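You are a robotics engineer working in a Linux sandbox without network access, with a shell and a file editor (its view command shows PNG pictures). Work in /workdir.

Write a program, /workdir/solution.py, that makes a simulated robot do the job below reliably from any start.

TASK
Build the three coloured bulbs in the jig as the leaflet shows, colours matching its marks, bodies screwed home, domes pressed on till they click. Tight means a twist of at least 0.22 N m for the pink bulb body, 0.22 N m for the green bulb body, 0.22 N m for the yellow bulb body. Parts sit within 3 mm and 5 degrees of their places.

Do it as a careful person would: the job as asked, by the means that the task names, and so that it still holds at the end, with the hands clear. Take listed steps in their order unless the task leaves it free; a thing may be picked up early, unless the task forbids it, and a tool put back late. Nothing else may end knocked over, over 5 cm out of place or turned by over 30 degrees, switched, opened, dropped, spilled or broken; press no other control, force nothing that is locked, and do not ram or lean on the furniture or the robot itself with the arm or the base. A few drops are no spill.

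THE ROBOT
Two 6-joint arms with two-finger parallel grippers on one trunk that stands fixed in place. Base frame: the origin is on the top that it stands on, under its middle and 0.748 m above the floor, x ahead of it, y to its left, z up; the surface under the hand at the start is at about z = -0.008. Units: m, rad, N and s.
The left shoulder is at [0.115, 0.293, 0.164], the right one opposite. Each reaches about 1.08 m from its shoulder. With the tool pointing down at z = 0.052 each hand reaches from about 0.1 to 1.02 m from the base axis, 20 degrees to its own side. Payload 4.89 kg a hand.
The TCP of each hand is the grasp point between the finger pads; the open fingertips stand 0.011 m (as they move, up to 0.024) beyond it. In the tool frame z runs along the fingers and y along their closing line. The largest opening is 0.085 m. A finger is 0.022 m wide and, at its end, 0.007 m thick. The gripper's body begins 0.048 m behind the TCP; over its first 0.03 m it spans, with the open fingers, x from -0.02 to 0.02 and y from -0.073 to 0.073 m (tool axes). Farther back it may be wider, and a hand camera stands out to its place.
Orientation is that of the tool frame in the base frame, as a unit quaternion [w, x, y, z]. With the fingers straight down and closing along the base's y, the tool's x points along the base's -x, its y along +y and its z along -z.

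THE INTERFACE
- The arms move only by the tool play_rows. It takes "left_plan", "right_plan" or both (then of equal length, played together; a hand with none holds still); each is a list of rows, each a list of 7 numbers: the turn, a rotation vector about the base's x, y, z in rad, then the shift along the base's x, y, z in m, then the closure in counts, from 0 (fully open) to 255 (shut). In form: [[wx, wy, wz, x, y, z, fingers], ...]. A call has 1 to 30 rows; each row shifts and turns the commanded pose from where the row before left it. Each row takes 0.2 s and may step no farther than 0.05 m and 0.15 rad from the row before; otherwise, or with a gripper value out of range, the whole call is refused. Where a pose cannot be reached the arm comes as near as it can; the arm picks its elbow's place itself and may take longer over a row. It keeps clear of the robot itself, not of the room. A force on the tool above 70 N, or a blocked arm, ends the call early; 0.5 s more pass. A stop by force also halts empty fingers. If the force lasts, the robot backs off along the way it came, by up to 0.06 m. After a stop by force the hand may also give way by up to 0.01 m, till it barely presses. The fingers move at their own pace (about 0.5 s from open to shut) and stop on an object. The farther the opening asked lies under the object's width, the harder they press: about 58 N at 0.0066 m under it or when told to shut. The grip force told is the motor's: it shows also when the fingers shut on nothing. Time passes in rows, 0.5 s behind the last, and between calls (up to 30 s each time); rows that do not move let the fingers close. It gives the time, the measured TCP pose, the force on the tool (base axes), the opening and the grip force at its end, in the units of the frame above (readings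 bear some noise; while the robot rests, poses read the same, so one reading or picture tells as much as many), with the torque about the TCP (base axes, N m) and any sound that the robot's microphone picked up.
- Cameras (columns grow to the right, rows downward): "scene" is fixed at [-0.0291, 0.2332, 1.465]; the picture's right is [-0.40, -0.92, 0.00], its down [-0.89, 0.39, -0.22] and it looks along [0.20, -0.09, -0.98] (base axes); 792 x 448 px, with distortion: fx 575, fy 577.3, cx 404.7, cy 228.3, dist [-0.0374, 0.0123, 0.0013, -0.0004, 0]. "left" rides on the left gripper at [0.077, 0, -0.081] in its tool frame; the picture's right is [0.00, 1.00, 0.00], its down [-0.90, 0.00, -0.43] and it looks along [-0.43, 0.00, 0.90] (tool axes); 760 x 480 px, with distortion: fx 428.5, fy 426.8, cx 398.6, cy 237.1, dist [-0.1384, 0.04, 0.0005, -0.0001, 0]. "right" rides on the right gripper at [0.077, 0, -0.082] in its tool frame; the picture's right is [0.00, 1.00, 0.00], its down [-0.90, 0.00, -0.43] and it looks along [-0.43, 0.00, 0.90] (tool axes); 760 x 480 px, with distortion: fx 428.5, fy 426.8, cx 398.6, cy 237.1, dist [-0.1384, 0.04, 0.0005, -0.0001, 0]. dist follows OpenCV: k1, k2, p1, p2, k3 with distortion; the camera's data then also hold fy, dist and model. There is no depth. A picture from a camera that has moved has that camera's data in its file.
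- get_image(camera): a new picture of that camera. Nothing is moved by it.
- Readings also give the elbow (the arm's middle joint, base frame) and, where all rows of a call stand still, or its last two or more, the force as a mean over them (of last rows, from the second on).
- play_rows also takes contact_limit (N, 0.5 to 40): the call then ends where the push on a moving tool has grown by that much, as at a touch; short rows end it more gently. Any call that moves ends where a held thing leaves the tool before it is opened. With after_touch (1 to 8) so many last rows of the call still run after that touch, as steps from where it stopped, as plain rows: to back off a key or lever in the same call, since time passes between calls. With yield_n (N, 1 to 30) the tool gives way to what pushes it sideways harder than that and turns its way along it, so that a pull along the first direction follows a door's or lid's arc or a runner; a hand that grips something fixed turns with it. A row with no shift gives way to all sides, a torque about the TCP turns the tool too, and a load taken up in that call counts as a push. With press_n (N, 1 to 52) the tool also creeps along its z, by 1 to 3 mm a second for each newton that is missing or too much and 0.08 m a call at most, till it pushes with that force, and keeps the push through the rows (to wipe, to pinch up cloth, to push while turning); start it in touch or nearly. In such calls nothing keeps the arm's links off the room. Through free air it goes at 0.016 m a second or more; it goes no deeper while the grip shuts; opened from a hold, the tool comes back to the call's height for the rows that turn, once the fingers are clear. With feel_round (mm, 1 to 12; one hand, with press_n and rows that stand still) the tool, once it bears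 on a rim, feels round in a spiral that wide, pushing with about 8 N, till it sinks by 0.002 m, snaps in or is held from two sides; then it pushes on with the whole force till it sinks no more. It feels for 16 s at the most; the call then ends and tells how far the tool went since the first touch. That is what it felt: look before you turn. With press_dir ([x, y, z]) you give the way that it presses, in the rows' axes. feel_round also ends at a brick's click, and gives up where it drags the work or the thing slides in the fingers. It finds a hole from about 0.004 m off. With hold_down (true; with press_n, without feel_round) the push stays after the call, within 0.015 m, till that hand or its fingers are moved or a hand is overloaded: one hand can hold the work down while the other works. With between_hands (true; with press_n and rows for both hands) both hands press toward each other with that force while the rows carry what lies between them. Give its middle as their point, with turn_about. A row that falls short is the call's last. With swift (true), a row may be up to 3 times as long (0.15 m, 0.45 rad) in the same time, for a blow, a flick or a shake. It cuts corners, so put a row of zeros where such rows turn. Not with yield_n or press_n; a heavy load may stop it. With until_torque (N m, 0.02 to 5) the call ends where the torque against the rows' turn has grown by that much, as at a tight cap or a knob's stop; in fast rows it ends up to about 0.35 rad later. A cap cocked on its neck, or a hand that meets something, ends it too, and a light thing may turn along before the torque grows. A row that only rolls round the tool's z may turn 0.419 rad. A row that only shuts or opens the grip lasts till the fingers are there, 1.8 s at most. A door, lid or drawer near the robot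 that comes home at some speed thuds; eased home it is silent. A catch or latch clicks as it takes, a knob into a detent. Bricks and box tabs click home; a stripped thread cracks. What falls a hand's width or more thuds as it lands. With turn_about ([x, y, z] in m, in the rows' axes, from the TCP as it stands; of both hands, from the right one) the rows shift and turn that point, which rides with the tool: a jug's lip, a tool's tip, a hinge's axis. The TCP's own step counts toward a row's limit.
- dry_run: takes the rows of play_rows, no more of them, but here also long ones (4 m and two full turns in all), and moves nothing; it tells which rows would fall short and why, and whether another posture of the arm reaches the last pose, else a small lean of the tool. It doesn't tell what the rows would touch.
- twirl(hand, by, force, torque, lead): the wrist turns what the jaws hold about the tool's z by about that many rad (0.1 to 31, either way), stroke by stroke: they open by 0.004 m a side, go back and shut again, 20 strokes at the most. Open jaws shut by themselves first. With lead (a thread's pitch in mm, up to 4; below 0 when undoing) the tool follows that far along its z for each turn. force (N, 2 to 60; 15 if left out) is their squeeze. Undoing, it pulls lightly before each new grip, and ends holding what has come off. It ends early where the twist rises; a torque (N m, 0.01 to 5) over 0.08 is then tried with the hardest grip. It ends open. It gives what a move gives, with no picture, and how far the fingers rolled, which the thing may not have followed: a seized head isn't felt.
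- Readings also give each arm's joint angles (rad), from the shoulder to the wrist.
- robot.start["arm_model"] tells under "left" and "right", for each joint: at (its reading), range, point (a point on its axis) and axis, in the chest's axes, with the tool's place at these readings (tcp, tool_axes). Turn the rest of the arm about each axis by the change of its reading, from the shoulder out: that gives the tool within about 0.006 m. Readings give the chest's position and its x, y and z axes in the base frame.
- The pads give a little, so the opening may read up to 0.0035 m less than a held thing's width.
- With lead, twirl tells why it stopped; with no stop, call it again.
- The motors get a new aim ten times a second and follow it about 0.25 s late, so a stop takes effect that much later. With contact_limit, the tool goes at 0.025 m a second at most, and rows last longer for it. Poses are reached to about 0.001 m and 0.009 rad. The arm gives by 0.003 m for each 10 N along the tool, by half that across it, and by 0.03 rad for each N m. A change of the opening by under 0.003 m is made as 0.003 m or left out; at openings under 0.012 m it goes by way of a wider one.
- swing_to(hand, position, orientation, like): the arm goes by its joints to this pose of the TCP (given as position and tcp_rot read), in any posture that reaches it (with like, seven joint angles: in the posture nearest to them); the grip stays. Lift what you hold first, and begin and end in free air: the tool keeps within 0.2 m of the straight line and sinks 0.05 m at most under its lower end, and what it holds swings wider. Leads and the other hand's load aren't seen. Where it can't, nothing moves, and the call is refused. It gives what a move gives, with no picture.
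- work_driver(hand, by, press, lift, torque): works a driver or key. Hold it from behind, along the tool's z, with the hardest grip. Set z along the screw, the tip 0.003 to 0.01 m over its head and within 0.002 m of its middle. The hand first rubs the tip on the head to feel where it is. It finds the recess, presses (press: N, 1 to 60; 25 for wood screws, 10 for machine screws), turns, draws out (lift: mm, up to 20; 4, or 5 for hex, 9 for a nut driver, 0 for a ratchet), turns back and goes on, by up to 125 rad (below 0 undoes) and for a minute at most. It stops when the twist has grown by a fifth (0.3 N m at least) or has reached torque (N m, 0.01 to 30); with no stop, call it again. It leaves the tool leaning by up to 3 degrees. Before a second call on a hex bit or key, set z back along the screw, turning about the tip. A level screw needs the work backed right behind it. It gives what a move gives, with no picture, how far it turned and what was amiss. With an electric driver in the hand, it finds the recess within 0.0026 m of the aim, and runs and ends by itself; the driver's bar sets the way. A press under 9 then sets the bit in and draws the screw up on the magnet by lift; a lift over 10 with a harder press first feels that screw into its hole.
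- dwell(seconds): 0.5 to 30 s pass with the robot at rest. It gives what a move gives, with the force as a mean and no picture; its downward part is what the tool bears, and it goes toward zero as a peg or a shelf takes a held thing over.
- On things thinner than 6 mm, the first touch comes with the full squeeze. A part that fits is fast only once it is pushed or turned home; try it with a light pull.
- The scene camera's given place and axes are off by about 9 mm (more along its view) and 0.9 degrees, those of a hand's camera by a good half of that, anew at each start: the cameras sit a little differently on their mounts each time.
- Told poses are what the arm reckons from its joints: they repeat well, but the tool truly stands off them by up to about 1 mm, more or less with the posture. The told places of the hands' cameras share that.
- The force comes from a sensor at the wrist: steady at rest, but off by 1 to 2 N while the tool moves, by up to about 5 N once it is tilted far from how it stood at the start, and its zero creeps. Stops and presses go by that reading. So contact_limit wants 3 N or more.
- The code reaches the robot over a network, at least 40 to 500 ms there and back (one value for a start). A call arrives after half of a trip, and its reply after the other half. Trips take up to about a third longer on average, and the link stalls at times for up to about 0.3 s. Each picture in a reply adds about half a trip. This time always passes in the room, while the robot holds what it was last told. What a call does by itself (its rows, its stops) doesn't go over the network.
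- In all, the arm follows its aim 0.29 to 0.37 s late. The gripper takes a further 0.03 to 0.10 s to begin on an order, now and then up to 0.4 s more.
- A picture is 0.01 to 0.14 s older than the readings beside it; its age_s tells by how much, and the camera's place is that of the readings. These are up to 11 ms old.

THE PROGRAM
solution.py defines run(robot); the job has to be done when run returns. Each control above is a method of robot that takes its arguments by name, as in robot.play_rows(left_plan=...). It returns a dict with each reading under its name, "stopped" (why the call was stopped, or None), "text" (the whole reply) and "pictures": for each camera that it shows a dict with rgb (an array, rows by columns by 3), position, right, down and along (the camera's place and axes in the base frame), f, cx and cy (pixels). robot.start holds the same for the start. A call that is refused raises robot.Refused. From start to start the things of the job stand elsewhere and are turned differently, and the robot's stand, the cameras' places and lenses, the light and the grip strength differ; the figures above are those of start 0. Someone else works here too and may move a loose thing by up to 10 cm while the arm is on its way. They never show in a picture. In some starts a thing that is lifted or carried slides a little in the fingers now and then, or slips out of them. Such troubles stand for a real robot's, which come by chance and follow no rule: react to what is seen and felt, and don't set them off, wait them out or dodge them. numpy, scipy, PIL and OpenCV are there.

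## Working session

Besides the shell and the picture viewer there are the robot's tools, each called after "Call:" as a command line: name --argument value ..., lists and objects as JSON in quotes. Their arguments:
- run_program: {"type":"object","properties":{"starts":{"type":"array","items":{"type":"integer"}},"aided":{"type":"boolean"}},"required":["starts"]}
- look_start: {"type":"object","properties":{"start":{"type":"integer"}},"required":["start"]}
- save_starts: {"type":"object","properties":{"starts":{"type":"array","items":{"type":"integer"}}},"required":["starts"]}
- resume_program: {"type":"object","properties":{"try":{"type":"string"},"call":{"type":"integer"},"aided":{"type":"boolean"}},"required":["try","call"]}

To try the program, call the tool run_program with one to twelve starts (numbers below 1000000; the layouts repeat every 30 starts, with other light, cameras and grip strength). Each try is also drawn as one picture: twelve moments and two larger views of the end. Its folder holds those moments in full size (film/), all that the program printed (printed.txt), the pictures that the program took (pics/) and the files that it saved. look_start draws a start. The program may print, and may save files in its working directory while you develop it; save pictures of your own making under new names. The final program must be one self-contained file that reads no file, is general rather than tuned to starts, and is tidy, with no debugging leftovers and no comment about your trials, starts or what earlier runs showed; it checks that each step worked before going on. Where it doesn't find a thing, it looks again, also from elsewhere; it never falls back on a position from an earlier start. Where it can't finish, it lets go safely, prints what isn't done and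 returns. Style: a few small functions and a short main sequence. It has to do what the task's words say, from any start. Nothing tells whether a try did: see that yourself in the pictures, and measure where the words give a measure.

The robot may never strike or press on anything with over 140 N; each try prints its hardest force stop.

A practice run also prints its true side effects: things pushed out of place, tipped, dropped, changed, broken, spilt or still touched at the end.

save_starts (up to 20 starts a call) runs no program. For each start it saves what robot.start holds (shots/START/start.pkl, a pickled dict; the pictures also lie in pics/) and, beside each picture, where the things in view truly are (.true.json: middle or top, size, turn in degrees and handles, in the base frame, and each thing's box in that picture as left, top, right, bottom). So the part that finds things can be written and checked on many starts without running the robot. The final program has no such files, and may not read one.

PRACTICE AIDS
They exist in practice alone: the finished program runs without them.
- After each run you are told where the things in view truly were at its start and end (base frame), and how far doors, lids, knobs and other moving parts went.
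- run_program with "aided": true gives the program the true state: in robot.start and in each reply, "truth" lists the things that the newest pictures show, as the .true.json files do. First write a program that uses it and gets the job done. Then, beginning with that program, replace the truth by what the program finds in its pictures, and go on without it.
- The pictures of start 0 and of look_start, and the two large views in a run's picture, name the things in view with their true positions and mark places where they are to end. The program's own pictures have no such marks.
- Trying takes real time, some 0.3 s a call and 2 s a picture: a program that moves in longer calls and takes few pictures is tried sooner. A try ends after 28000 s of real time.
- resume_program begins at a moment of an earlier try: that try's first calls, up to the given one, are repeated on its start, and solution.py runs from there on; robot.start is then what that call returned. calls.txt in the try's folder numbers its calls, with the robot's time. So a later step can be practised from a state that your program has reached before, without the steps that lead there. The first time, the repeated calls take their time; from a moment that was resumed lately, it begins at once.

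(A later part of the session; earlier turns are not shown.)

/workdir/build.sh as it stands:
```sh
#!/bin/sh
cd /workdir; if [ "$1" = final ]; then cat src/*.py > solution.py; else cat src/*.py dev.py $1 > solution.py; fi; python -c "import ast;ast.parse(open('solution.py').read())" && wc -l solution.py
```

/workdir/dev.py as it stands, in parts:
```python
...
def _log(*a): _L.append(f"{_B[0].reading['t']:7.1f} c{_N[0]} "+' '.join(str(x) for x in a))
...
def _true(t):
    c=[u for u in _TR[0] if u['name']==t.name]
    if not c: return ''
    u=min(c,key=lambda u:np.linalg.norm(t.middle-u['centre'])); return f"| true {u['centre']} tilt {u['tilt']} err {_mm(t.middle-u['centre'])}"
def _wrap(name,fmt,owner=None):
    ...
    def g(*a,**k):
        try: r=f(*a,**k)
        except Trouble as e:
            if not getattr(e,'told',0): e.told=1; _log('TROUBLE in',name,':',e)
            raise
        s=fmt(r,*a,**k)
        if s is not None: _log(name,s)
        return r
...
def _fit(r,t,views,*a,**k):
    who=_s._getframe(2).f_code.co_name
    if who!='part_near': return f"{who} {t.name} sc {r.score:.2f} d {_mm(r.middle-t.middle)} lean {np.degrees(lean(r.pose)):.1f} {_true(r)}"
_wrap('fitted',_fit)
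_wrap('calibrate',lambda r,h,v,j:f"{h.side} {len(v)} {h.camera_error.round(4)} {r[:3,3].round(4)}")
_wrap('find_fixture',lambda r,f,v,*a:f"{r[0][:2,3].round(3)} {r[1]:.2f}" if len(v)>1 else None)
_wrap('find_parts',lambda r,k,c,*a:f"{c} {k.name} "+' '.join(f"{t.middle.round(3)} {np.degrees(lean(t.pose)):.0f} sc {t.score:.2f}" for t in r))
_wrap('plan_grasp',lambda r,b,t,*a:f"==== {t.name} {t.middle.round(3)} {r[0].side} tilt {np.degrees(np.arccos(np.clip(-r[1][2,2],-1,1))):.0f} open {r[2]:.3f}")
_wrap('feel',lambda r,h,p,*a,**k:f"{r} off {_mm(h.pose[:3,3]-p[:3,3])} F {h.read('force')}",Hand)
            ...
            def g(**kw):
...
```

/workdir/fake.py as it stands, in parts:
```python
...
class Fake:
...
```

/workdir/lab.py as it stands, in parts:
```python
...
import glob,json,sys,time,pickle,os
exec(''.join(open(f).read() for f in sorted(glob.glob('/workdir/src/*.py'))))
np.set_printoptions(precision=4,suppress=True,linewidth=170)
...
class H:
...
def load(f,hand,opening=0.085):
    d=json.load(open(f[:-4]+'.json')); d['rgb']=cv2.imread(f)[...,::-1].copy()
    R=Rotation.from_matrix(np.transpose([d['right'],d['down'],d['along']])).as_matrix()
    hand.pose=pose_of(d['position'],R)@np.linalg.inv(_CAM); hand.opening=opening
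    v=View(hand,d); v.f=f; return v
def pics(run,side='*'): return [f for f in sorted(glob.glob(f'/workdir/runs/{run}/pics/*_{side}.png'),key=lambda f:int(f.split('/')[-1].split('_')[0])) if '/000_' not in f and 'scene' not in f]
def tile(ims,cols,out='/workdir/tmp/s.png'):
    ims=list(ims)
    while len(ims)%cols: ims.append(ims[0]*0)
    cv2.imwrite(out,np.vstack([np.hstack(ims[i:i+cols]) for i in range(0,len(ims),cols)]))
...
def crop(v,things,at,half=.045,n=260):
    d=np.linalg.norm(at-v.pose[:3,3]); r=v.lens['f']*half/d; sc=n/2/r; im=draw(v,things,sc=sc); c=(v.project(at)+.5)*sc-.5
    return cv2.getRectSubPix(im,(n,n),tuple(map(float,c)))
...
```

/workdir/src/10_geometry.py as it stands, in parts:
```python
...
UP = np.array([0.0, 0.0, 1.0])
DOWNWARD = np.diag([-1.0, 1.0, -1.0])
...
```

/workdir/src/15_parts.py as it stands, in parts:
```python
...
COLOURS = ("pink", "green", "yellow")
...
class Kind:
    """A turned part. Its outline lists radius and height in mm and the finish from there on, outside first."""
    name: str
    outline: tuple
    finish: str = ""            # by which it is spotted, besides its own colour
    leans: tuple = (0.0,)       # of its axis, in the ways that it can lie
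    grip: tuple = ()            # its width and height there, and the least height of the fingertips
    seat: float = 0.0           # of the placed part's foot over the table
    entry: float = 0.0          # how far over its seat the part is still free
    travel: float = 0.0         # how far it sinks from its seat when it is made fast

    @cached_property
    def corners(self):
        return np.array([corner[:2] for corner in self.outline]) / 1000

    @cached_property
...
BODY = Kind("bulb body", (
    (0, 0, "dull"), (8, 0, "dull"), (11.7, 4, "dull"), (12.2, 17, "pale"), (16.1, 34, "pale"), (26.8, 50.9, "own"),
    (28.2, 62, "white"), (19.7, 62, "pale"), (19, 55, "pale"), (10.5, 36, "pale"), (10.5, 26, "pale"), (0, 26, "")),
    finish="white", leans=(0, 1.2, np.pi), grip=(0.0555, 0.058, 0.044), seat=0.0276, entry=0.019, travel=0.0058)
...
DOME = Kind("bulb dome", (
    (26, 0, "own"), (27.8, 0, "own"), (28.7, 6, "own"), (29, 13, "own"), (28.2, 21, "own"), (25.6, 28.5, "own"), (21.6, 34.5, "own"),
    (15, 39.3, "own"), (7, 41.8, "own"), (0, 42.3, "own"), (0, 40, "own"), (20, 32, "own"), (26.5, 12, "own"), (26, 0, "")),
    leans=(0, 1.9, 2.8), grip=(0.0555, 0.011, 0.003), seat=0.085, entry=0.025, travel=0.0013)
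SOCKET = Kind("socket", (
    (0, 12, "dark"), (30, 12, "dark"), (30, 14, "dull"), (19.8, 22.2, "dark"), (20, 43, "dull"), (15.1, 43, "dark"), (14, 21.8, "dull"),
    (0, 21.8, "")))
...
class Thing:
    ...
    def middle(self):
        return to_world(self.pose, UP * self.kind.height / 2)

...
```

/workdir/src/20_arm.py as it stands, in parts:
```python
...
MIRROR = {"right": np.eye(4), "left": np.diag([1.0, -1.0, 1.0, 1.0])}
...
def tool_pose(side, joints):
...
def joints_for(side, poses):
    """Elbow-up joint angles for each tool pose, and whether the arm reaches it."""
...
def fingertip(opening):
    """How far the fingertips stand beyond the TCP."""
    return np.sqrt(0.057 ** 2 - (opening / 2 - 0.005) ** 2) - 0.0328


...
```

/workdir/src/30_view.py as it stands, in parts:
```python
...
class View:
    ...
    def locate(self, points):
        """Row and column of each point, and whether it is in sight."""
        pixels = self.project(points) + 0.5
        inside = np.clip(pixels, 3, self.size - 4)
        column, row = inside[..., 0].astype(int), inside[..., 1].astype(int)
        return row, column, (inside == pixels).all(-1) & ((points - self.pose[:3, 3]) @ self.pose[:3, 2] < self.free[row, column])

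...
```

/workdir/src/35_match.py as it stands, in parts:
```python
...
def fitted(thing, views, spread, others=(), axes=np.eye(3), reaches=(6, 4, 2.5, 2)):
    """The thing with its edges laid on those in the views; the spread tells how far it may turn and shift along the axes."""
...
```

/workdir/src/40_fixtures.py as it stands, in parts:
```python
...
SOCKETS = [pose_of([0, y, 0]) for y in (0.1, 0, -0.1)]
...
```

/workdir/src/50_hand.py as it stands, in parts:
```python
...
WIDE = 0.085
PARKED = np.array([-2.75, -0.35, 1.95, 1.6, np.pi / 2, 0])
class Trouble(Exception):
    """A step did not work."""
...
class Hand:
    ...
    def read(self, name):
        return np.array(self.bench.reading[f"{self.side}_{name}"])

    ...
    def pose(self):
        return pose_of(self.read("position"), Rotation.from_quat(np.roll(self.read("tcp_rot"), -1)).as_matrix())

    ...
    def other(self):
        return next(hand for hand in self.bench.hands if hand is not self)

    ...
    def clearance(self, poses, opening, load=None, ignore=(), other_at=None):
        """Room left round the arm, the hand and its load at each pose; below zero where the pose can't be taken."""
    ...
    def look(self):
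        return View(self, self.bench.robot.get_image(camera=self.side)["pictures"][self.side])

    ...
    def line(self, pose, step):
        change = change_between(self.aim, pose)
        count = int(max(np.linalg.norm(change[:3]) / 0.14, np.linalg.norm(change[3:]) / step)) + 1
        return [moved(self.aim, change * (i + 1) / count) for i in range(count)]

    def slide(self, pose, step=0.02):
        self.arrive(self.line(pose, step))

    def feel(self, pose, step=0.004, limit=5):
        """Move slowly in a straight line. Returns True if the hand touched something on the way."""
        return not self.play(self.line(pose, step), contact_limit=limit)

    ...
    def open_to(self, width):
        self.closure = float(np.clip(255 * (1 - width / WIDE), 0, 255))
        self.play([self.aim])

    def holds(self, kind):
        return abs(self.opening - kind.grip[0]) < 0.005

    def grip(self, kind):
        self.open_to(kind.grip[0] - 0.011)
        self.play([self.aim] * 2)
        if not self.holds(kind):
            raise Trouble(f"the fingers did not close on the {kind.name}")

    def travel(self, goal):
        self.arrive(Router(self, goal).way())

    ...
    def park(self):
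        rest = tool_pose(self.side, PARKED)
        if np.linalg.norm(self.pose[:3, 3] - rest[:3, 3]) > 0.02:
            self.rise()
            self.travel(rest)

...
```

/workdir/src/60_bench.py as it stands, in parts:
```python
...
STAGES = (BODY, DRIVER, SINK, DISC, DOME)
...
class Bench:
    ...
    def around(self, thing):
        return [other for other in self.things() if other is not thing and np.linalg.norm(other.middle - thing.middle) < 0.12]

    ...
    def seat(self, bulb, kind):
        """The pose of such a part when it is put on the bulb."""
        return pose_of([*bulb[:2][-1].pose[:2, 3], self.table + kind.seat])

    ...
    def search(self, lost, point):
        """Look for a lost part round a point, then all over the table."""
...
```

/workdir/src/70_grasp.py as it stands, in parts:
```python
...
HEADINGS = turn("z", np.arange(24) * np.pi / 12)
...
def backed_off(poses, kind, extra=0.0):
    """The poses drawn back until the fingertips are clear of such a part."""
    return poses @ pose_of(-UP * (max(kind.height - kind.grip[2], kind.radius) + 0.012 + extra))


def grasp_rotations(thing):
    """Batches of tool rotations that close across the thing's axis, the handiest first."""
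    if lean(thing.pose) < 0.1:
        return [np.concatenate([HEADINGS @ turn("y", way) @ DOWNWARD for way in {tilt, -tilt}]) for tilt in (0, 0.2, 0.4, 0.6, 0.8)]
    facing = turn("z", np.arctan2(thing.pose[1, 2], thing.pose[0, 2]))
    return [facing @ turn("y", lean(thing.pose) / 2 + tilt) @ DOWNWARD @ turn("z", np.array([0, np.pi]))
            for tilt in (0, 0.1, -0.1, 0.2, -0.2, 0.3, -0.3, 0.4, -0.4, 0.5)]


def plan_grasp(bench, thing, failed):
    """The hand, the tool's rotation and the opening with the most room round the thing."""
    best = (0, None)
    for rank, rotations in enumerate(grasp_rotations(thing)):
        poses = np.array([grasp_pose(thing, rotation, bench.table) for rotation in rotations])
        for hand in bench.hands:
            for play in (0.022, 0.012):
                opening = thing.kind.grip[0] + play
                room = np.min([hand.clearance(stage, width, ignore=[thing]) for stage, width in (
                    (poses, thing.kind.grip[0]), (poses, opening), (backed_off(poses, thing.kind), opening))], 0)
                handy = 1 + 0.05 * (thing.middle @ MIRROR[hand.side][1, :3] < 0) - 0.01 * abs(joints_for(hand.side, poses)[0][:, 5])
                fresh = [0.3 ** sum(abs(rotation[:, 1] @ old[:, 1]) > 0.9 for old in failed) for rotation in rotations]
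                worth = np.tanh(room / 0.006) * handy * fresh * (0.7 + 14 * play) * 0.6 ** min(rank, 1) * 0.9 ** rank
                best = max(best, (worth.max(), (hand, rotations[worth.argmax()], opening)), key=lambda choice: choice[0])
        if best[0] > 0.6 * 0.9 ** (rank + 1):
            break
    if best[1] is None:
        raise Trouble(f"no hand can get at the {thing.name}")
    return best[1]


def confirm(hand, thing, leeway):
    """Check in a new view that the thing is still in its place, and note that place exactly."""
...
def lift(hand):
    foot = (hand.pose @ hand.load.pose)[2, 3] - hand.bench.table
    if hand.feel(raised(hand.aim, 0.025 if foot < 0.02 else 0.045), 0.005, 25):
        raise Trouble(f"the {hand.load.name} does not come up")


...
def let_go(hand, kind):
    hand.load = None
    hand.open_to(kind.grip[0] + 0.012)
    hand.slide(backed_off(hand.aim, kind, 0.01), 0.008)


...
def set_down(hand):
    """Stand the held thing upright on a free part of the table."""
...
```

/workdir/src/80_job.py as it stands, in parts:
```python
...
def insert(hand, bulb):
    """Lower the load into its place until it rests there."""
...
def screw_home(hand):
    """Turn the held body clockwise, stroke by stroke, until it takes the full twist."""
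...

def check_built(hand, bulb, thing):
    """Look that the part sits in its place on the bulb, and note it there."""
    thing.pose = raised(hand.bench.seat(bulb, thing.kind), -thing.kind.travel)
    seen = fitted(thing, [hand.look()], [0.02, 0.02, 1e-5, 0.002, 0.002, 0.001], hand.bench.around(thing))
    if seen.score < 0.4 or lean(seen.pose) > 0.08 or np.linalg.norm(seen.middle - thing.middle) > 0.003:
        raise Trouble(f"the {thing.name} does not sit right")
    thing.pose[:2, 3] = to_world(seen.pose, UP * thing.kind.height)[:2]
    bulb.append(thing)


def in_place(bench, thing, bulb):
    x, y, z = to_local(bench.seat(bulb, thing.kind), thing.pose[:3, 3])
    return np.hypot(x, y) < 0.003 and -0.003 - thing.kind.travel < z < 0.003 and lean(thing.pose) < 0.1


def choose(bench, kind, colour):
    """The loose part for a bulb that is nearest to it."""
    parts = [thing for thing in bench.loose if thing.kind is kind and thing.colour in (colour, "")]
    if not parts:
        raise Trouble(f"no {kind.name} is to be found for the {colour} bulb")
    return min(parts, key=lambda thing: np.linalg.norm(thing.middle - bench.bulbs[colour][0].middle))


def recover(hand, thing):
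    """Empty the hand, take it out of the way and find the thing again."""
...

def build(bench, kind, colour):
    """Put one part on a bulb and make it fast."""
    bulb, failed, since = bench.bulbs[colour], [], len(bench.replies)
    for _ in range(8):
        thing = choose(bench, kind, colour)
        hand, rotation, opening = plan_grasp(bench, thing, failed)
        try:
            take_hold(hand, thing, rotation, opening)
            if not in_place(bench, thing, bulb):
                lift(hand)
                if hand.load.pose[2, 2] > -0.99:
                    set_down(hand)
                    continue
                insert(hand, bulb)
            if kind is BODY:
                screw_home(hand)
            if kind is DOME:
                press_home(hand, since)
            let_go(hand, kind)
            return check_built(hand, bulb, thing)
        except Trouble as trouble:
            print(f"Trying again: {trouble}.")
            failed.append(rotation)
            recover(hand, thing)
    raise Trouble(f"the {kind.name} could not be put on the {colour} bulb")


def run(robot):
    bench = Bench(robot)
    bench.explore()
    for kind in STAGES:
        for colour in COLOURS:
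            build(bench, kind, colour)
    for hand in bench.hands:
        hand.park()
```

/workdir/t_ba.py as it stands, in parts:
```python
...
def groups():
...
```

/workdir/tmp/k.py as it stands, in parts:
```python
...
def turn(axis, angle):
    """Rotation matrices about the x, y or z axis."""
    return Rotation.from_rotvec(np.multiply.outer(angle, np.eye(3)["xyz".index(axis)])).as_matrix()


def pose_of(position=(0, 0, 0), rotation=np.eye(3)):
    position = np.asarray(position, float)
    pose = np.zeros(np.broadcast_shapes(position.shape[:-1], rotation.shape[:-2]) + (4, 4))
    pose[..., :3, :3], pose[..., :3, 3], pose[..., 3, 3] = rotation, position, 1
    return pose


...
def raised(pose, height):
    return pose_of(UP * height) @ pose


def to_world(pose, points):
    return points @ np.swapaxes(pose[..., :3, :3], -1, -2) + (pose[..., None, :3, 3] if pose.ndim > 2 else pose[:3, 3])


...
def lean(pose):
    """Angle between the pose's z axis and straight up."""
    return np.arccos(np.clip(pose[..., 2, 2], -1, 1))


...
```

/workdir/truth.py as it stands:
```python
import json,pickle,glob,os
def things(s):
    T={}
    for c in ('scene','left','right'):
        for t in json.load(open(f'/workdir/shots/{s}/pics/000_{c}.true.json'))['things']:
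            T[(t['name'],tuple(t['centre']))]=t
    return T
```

```bash
cd /workdir && ls runs/015_start5/pics | tail -32 | head -20; cat runs/015_start0/printed.txt | tail -5; sed -n '424,440p' runs/015_start5/calls.txt | cut -c1-200; grep -n -i "dome" shots/0/pics/*scene*.true.json | head -3; python - <<'E'
import json,glob
d=json.load(open(glob.glob('/workdir/shots/0/pics/*scene*.true.json')[0]))
for t in (d if isinstance(d,list) else d.get('things',d)):
    if 'dome' in t['name']: print(t); break
E
```

```text
452_left.json
452_left.png
458_left.json
458_left.png
464_left.json
464_left.png
471_right.json
471_right.png
474_right.json
474_right.png
480_right.json
480_right.png
489_right.json
489_right.png
492_right.json
492_right.png
495_right.json
495_right.png
500_right.json
500_right.png
Trying again: the fingers did not close on the bulb dome.
build
    raise Trouble(f"the {kind.name} could not be put on the {colour} bulb")
<run_path>.Trouble: the bulb dome could not be put on the pink bulb
 [4, 4, 4] cpu 31 wall 740
424 970.0 s get_image
425 972.0 s play_rows
426 973.2 s play_rows
427 975.3 s play_rows
428 979.4 s play_rows
429 979.5 s get_image
430 982.2 s play_rows
431 984.2 s play_rows
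432 986.3 s play_rows
433 988.9 s play_rows
434 991.7 s play_rows
435 995.1 s play_rows
436 996.8 s play_rows
437 999.6 s play_rows
438 999.8 s get_image
439 1001.3 s play_rows
440 1005.7 s play_rows
1:{"time_s": 0.0, "things": [{"name": "bulb driver", "centre": [0.189, 0.095, 0.019], "size": [0.02, 0.02, 0.053], "yaw": -157.0, "tilt": 0, "foot_top_z": [-0.008, 0.045], "box": [410, 252, 417, 261]}, {"name": "heat sink", "centre": [0.372, 0.377, 0.0], "size": [0.046, 0.044, 0.015], "yaw": 58.0, "tilt": 0, "foot_top_z": [-0.008, 0.007], "box": [276, 229, 294, 247]}, {"name": "pink light disc", "centre": [0.19, -0.172, -0.002], "size": [0.04, 0.04, 0.012], "yaw": 16.0, "tilt": 0, "foot_top_z": [-0.008, 0.004], "box": [497, 207, 512, 222]}, {"name": "bulb driver", "centre": [0.333, 0.45, 0.019], "size": [0.02, 0.02, 0.053], "yaw": 172.0, "tilt": 0, "foot_top_z": [-0.008, 0.045], "box": [259, 258, 269, 268]}, {"name": "heat sink", "centre": [0.51, -0.003, 0.0], "size": [0.046, 0.044, 0.015], "yaw": -33.0, "tilt": 0, "foot_top_z": [-0.008, 0.007], "box": [387, 127, 405, 144]}, {"name": "green light disc", "centre": [0.307, -0.219, -0.002], "size": [0.04, 0.04, 0.012], "yaw": 131.0, "tilt": 0, "foot_top_z": [-0.008, 0.004], "box": [493, 162, 508, 177]}, {"name": "bulb driver", "centre": [0.093, 0.117, 0.019], "size": [0.02, 0.02, 0.053], "yaw": 167.0, "tilt": 0, "foot_top_z": [-0.008, 0.045], "box": [417, 289, 425, 298]}, {"name": "yellow light disc", "centre": [0.199, -0.325, -0.002], "size": [0.04, 0.04, 0.012], "yaw": 7.0, "tilt": 0, "foot_top_z": [-0.008, 0.004], "box": [546, 182, 561, 197]}, {"name": "pink bulb body", "centre": [0.386, 0.06, 0.029], "size": [0.056, 0.053, 0.062], "yaw": -84.0, "tilt": 0, "foot_top_z": [-0.002, 0.06], "box": [382, 167, 405, 189]}, {"name":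 "pink bulb dome", "centre": [0.49, -0.204, 0.013], "size": [0.057, 0.057, 0.042], "yaw": 168.0, "tilt": 0, "foot_top_z": [-0.008, 0.034], "box": [455, 102, 476, 124]}, {"name": "green bulb body", "centre": [0.158, 0.029, 0.023], "size": [0.056, 0.053, 0.062], "yaw": 157.0, "tilt": 0, "foot_top_z": [-0.008, 0.054], "box": [431, 242, 454, 265]}, {"name": "green bulb dome", "centre": [0.035, -0.179, 0.013], "size": [0.057, 0.057, 0.042], "yaw": 176.0, "tilt": 0, "foot_top_z": [-0.008, 0.034], "box": [523, 255, 546, 278]}, {"name": "yellow bulb body", "centre": [0.492, 0.239, 0.023], "size": [0.056, 0.053, 0.062], "yaw": -120.0, "tilt": 0, "foot_top_z": [-0.008, 0.054], "box": [302, 160, 325, 182]}, {"name": "yellow bulb dome", "centre": [0.414, -0.158, 0.013], "size": [0.057, 0.057, 0.042], "yaw": -77.0, "tilt": 0, "foot_top_z": [-0.008, 0.034], "box": [452, 132, 474, 155]}, {"name": "leaflet", "centre": [0.661, -0.085, 0.125], "size": [0.42, 0.193, 0.265], "yaw": -102.0, "tilt": 0, "foot_top_z": [-0.008, 0.257], "box": [308, -4, 482, 126]}]}
{'name': 'pink bulb dome', 'centre': [0.49, -0.204, 0.013], 'size': [0.057, 0.057, 0.042], 'yaw': 168.0, 'tilt': 0, 'foot_top_z': [-0.008, 0.034], 'box': [455, 102, 476, 124]}
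```

```bash
cd /workdir && python - <<'E'
from lab import *
V=pickle.load(open('runs/015_start5/views.pkl','rb')); P=pics('015_start5')
print(len(V),len(P))
idx={v['n']:i for i,v in enumerate(V)}
ims=[cv2.imread(P[idx[n]]) for n in (424,429)]
V=pickle.load(open('runs/015_start3/views.pkl','rb')); P3=pics('015_start3')
ims+= [cv2.imread(P[idx[n]]) for n in (449,470)]
tile(ims,2)
E
```

```text
94 94
```

View /workdir/tmp/s.png

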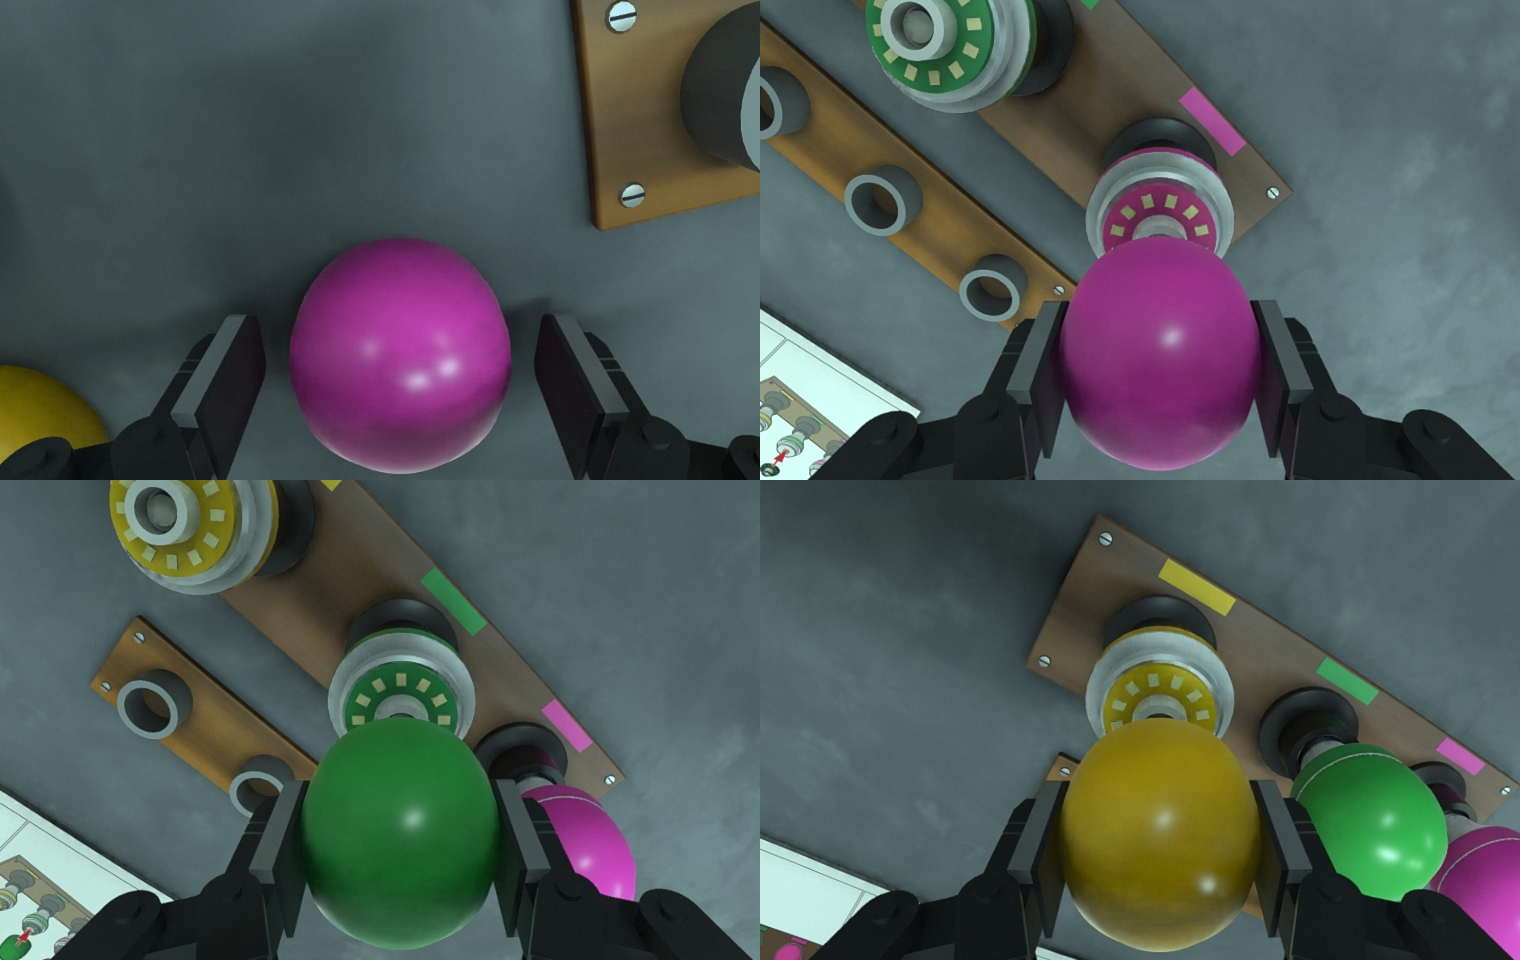

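```bash
cd /workdir; cat > state.py <<'E'
"""offline: rebuild a Bench from views.pkl"""
KINDS={k.name:k for k in STAGES}
def restore(b,V,n):
    V=[v for v in V if v['n']<=n]; v=V[-1]
    b.table,b.fixed,b.headroom=v['table'],v['fixed'],0.001
    for h in b.hands: h.camera_error=[u for u in V if u['side']==h.side][-1]['err']
    jig=b.fixed[1][0]; b.bulbs={c:[Thing(SOCKET,'',jig@s)] for c,s in zip(COLOURS,SOCKETS)}; b.loose=[]
    for k,c,p in sorted(v['things'],key=lambda t:STAGES.index(KINDS[t[0]])):
        t=Thing(KINDS[k],c,p); on=[u for u in b.bulbs.values() if np.linalg.norm((u[0].middle-t.middle)[:2])<.004]
        (on[0] if on else b.loose).append(t)
E
cat fake.py | head -40; python - <<'E'
from lab import *
from truth import things
import os
for s in sorted(map(int,os.listdir('shots'))):
    for t in things(s):
        if t['tilt']>2: print(s,s%30,t['name'],t['centre'],t['tilt'],t['foot_top_z'])
V=pickle.load(open('runs/015_start9/views.pkl','rb')); P=pics('015_start9')
K={k.name:k for k in STAGES}
T=[Thing(K[k],c,p) for k,c,p in V[-1]['things']]; t=[u for u in T if u.name=='green bulb body'][0]
err={s:[u for u in V if u['side']==s][-1]['err'] for s in('left','right')}
ims=[]
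for v,f in zip(V,P):
    h=H(v['side']); h.camera_error=err[v['side']]; w=load(f,h,v['opening'])
    if w.locate(t.middle)[2] and np.linalg.norm(w.pose[:3,3]-t.middle)<.42: ims.append(crop(w,[t],t.middle,.09,330))
print(len(ims)); tile(ims[:12],4)
E
```

```text
import pickle,numpy as np,sys
from scipy.spatial.transform import Rotation
class Fake:
    class Refused(Exception): pass
    def __init__(s,n):
        s.start=pickle.load(open(f'/workdir/shots/{n}/start.pkl','rb')); s.st={k:v for k,v in s.start.items() if k!='pictures'}; s.rows=0
    def play_rows(s,**k):
        for side in ('left','right'):
            for r in k.get(side+'_plan',[]):
                assert np.linalg.norm(r[:3])<=.15 and np.linalg.norm(r[3:6])<=.05,r
                s.st[side+'_position']=list(np.array(s.st[side+'_position'])+r[3:6]); s.rows+=1
                s.st[side+'_tcp_rot']=list((Rotation.from_rotvec(r[:3])*Rotation.from_quat(s.st[side+'_tcp_rot'],scalar_first=True)).as_quat(scalar_first=True))
        return dict(s.st)
    def get_image(s,camera): print(camera,np.round(s.st[camera+'_position'],3),s.rows); return {}Traceback (most recent call last):
  File "<stdin>", line 6, in <module>
TypeError: tuple indices must be integers or slices, not str
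```

View /workdir/tmp/s.png

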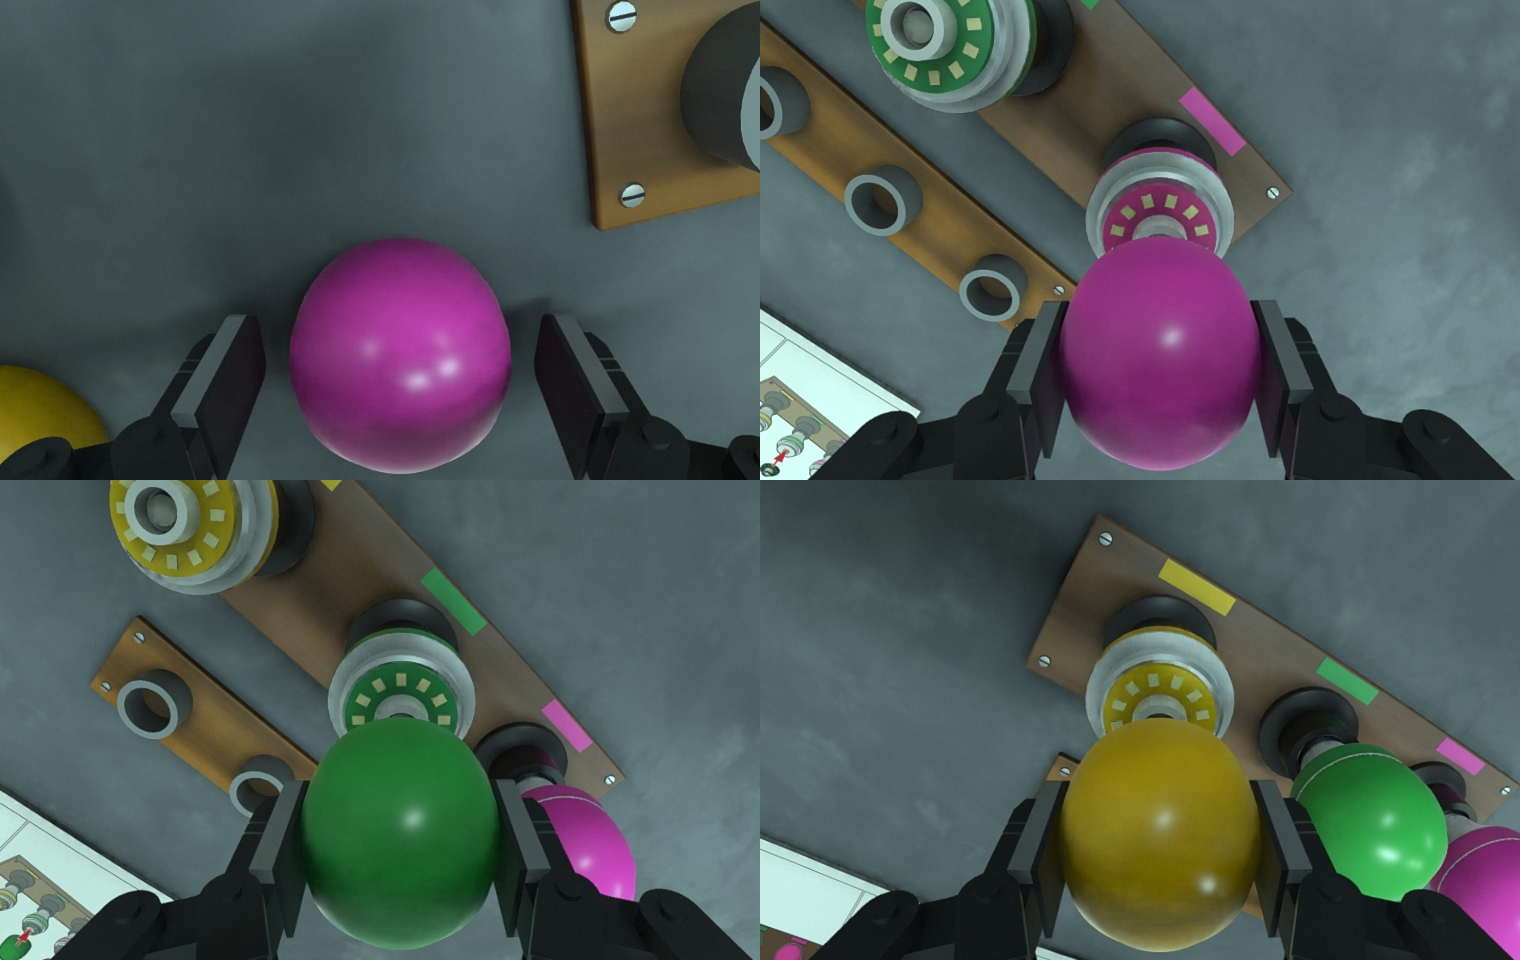

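```bash
cd /workdir && cat truth.py; python - <<'E'
from lab import *
import os
for s in sorted(map(int,os.listdir('shots'))):
    seen=set()
    for f in glob.glob(f'shots/{s}/pics/*.true.json'):
      for t in json.load(open(f))['things']:
        if t['tilt']>2 and t['name'] not in seen: seen.add(t['name']); print(s,s%30,t['name'],t['centre'],t['tilt'],t['foot_top_z'])
V=pickle.load(open('runs/015_start9/views.pkl','rb')); P=pics('015_start9')
K={k.name:k for k in STAGES}
T=[Thing(K[k],c,p) for k,c,p in V[-1]['things']]; t=[u for u in T if u.name=='green bulb body'][0]
err={s:[u for u in V if u['side']==s][-1]['err'] for s in('left','right')}
ims=[]
for v,f in zip(V,P):
    h=H(v['side']); h.camera_error=err[v['side']]; w=load(f,h,v['opening'])
    if w.locate(t.middle)[2] and np.linalg.norm(w.pose[:3,3]-t.middle)<.42: ims.append(crop(w,[t],t.middle,.09,330))
print(len(ims)); tile(ims[:8],4)
E
```

```text
import json,pickle,glob,os
def things(s):
    T={}
    for c in ('scene','left','right'):
        for t in json.load(open(f'/workdir/shots/{s}/pics/000_{c}.true.json'))['things']:
            T[(t['name'],tuple(t['centre']))]=t
    return T
4 4 green bulb body [0.312, -0.082, 0.016] 59 [-0.03, 0.062]
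9 9 green bulb body [0.388, -0.093, 0.016] 60 [-0.032, 0.065]
11 11 pink bulb body [0.375, 0.16, 0.024] 60 [-0.015, 0.062]
15 15 green bulb body [0.358, -0.139, 0.012] 74 [-0.033, 0.057]
17 17 pink bulb body [0.516, 0.083, 0.013] 74 [-0.032, 0.058]
23 23 pink bulb body [0.348, 0.035, 0.016] 60 [-0.032, 0.065]
34 4 green bulb body [0.316, -0.061, 0.016] 57 [-0.029, 0.061]
39 9 green bulb body [0.388, -0.107, 0.016] 60 [-0.029, 0.062]
39 9 flex spool [0.847, -0.563, 0.022] 180 [-0.008, 0.052]
41 11 pink bulb body [0.374, 0.159, 0.024] 60 [-0.015, 0.062]
45 15 green bulb body [0.357, -0.145, 0.012] 74 [-0.03, 0.054]
47 17 pink bulb body [0.507, 0.099, 0.013] 74 [-0.029, 0.055]
53 23 pink bulb body [0.346, 0.028, 0.016] 60 [-0.029, 0.062]
64 4 green bulb body [0.311, -0.078, 0.015] 60 [-0.033, 0.064]
16
```

View /workdir/tmp/s.png

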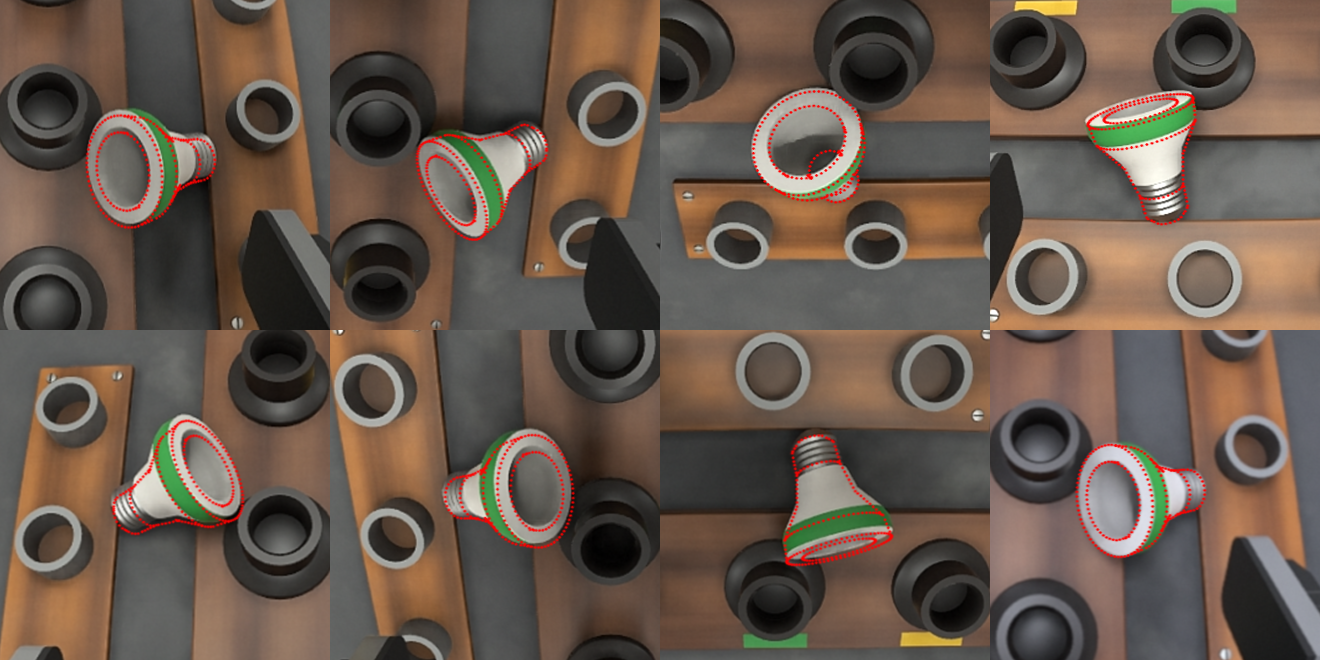

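```bash
cd /workdir && cat > ed.py <<'E'
import glob,re
def sub(a,b,files=None):
    hit=[f for f in (files or sorted(glob.glob('/workdir/src/*.py'))) if a in open(f).read()]
    assert len(hit)==1 and open(hit[0]).read().count(a)==1,(hit,a[:60])
    s=open(hit[0]).read(); open(hit[0],'w').write(s.replace(a,b))
def redef(new,name=None):
    """replace a top-level function or a method by its new text"""
    new=new.strip('\n'); m=re.search(r'^( *)def (\w+)',name or new,re.M); ind,name=m.groups()
    pat=re.compile(rf'^{ind}def {name}\(.*\n(?:(?:\n)*{ind} +.*(?:\n|$))*',re.M)
    hit=[f for f in sorted(glob.glob('/workdir/src/*.py')) if pat.search(open(f).read())]
    assert len(hit)==1,(name,hit); s=open(hit[0]).read(); assert len(pat.findall(s))==1,name
    open(hit[0],'w').write(pat.sub(lambda m:new+'\n',s))
E
python - <<'E'
from ed import *
sub('''    seat: float = 0.0 ''','''    squeeze: float = 0.011      # how far under that width the fingers aim
    seat: float = 0.0 ''')
sub('grip=(0.0555, 0.011, 0.003), seat','grip=(0.0555, 0.011, 0.003), squeeze=0.0035, seat')
redef('''
    def holds(self, kind):
        return abs(self.opening - kind.grip[0]) < 0.005 and self.read("finger_force") > 3
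''')
sub('self.open_to(kind.grip[0] - 0.011)','self.open_to(kind.grip[0] - kind.squeeze)')
redef('''
def grasp_pose(thing, rotation, depth, table):
    """The tool pose with that rotation whose pads lie on the thing's grip, for a share of the usual depth."""
    width, height, lowest = thing.kind.grip
    tip = to_world(thing.pose, UP * height) + rotation[:, 2] * max(depth * (height - lowest), 0.0035)
    floor = thing.pose[2, 3] + lowest if lean(thing.pose) < 0.1 else table + 0.003
    lack = max(0, floor - tip[2] + 0.011 * abs(rotation[2, 0]))
    sideways = np.sign(rotation[2, 0]) * min(0.006, lack / max(abs(rotation[2, 0]), 0.3))
    tip = tip + rotation[:, 0] * sideways + UP * (lack - sideways * rotation[2, 0])
    return pose_of(tip - rotation[:, 2] * fingertip(width), rotation)
''')
redef('''
def grasps(thing, table):
    """Batches of tool poses that close across the thing's axis, each with its merit, the best first."""
    if lean(thing.pose) < 0.1:
        batches = [(1 if tilt == 0 else 0.6 - 0.3 * abs(tilt), HEADINGS @ turn("y", tilt) @ DOWNWARD, 1) for tilt in np.arange(-4, 5) * 0.2]
    else:
        axes = turn("z", np.arctan2(thing.pose[1, 2], thing.pose[0, 2])) @ turn("y", lean(thing.pose))
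        batches = [(np.cos(roll) ** 2 * np.cos(tilt - lean(thing.pose) * 0.6) ** 2 * (0.7 + 0.3 * depth),
                    axes @ turn("z", roll) @ turn("y", -tilt) @ DOWNWARD @ HEADINGS[::12], depth)
                   for roll in np.arange(-4, 5) * 0.2 for tilt in np.arange(9) * 0.15 for depth in (1, 0.5)]
    for merit, rotations, depth in sorted(batches, key=lambda batch: -batch[0]):
        yield merit, np.array([grasp_pose(thing, rotation, depth, table) for rotation in rotations])
''','def grasp_rotations')
redef('''
def plan_grasp(bench, thing, failed):
    """The hand, its pose and its opening with the most room round the thing."""
    best = (0, None)
    for merit, poses in grasps(thing, bench.table):
        if best[0] > merit:
            break
        fresh = [0.3 ** sum(abs(pose[:3, 1] @ old[:3, 1]) > 0.9 for old in failed) for pose in poses]
        for hand in bench.hands:
            handy = 1 + 0.05 * (thing.middle @ MIRROR[hand.side][1, :3] < 0) - 0.01 * abs(joints_for(hand.side, poses)[0][:, 5])
            for play in (0.022, 0.012, 0.007):
                opening = thing.kind.grip[0] + play
                room = np.min([hand.clearance(stage, width, ignore=[thing]) for stage, width in (
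                    (poses, thing.kind.grip[0]), (poses, opening), (poses @ pose_of(-UP * 0.02), opening),
                    (backed_off(poses, thing.kind), opening))], 0)
                worth = np.tanh(room / 0.006) * merit * fresh * handy * (0.56 + 20 * play)
                best = max(best, (worth.max(), (hand, poses[worth.argmax()], opening)), key=lambda choice: choice[0])
    if best[1] is None:
        raise Trouble(f"no hand can get at the {thing.name}")
    return best[1]
''')
redef('''
def take_hold(hand, thing, grasp, opening):
    grasp = np.linalg.inv(thing.pose) @ grasp
    hand.other.park()
    hand.open_to(opening)
    hand.travel(backed_off(thing.pose @ grasp, thing.kind))
    confirm(hand, thing, 0.006)
    hand.slide(backed_off(thing.pose @ grasp, thing.kind, -0.004))
    if hand.feel(thing.pose @ grasp):
        raise Trouble(f"the fingers touched something beside the {thing.name}")
    confirm(hand, thing, 0.004)
    hand.grip(thing.kind)
    hand.bench.loose.remove(thing)
    hand.load = replace(thing, pose=np.linalg.inv(hand.pose) @ thing.pose)
    hand.load.pose[1, 3] -= hand.load.middle[1]
''')
redef('''
def press_home(hand, dome, since):
    """Press on the dome's top with shut fingers, ever harder by the arm's give, until it has clicked."""
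    def clicked():
        return any("snap" in text or "click" in text for text in hand.bench.replies[since:])
    above, top = hand.aim, pose_of(to_world(dome.pose, UP * DOME.height) + UP * fingertip(0), hand.aim[:3, :3])
    hand.open_to(0)
    hand.slide(raised(top, 0.008), 0.005)
    touched = hand.feel(raised(top, -0.005), 0.0015, 3)
    rest = hand.aim
    for depth in (0.005, 0.008, 0.011, 0.014, 0.017, 0.02):
        if touched and not clicked():
            down = hand.line(raised(rest, -depth), 0.002)
            touched = hand.play([*down, down[-1], down[-1], *down[::-2], rest, rest])
    hand.slide(above, 0.008)
    hand.open_to(WIDE)
    if not clicked():
        raise Trouble(f"the {dome.name} does not click")
''')
redef('''
def check_built(hand, bulb, thing):
    """Look that the part sits in its place on the bulb, and note that place exactly."""
    thing.pose = raised(hand.bench.seat(bulb, thing.kind), -thing.kind.travel)
    seen = fitted(thing, [hand.look()], [0.02, 0.02, 1e-5, 0.002, 0.002, 0.001], hand.bench.around(thing))
    if seen.score < 0.4 or lean(seen.pose) > 0.08 or np.linalg.norm(seen.middle - thing.middle) > 0.003:
        raise Trouble(f"the {thing.name} does not sit right")
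    thing.pose[:2, 3] = to_world(seen.pose, UP * thing.kind.height)[:2]
''')
redef('''
def build(bench, kind, colour):
    """Put one part on a bulb and make it fast."""
    bulb, failed, since = bench.bulbs[colour], [], len(bench.replies)
    for _ in range(8):
        thing = choose(bench, kind, colour)
        hand, grasp, opening = plan_grasp(bench, thing, failed)
        try:
            take_hold(hand, thing, grasp, opening)
            if not in_place(bench, thing, bulb):
                lift(hand)
                if hand.load.pose[2, 2] > -0.99:
                    set_down(hand)
                    continue
                insert(hand, bulb)
            if kind is BODY:
                screw_home(hand)
            let_go(hand, kind)
            check_built(hand, bulb, thing)
            if kind is DOME:
                press_home(hand, thing, since)
                check_built(hand, bulb, thing)
            return bulb.append(thing)
        except Trouble as trouble:
            print(f"Trying again: {trouble}.")
            failed.append(grasp)
            recover(hand, thing)
    raise Trouble(f"the {kind.name} could not be put on the {colour} bulb")
''')
sub('''        for colour in COLOURS:
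            build''','''        lying = [thing.colour for thing in bench.loose if thing.kind is kind and lean(thing.pose) > 0.1]
        for colour in sorted(COLOURS, key=lambda colour: colour not in lying):
            build''')
sub("if who!='part_near': return","if who=='check_load': _S.append(f'{r.score:.2f}')\n    elif who!='part_near': return",['dev.py'])
sub("_wrap('fitted',_fit)","""_S=[]
_wrap('fitted',_fit)
def _cl(r,h,v):
    t=replace(h.load,pose=h.pose@h.load.pose); s=f"{t.name} sc {' '.join(_S[-3:])} lean {np.degrees(lean(t.pose)):.1f} {h.opening} {h.read('finger_force')} {_true(t)}"; return s
_wrap('check_load',_cl)""",['dev.py'])
sub("_log('TROUBLE in',name,':',e)","_log('TROUBLE in',name,':',e,_S[-3:],[(h.pose[:3,3].round(3).tolist(),h.opening,float(h.read('finger_force'))) for h in _B[0].hands if h.pose[0,3]>-.15])",['dev.py'])
E
cat > t_plan.py <<'E'
from lab import *
exec(open('state.py').read())
from fake import Fake
def bench(run,n=10**6):
    V=pickle.load(open(f'runs/{run}/views.pkl','rb')); f=Fake(0)
    for s in('left','right'):
        p=tool_pose(s,PARKED); f.start[s+'_position']=p[:3,3]; f.start[s+'_tcp_rot']=Rotation.from_matrix(p[:3,:3]).as_quat(scalar_first=True)
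    b=Bench(f); restore(b,V,n); return b,V
def plan(b,t):
    t0=time.time()
    try: h,g,o=plan_grasp(b,t,[])
    except Trouble as e: return print(e)
    print(t.name,t.middle,h.side,'tool z',g[:3,2],'y',g[:3,1],'rel %.0f'%np.degrees(np.arccos(-g[:3,2]@t.pose[:3,2])),'open',round(o,4),'room',h.clearance(g[None],o,ignore=[t]),'%.1fs'%(time.time()-t0))
if __name__=='__main__':
    b,V=bench(sys.argv[1])
    for t in b.loose:
        if lean(t.pose)>.1: plan(b,t)
    for u in b.bulbs.values(): del u[1:]
    for t in b.loose:
        if lean(t.pose)>.1: plan(b,t)
E
python t_plan.py 015_start9; ./build.sh
```

```text
green bulb body [ 0.3881 -0.0932  0.0153] right tool z [-0.1284  0.3129 -0.9411] y [-0.2105  0.9187  0.3342] rel 60 open 0.0775 room [0.0068] 8.5s
green bulb body [ 0.3881 -0.0932  0.0153] right tool z [-0.1284  0.3129 -0.9411] y [-0.2105  0.9187  0.3342] rel 60 open 0.0775 room [0.0068] 8.8s
1313 solution.py
```

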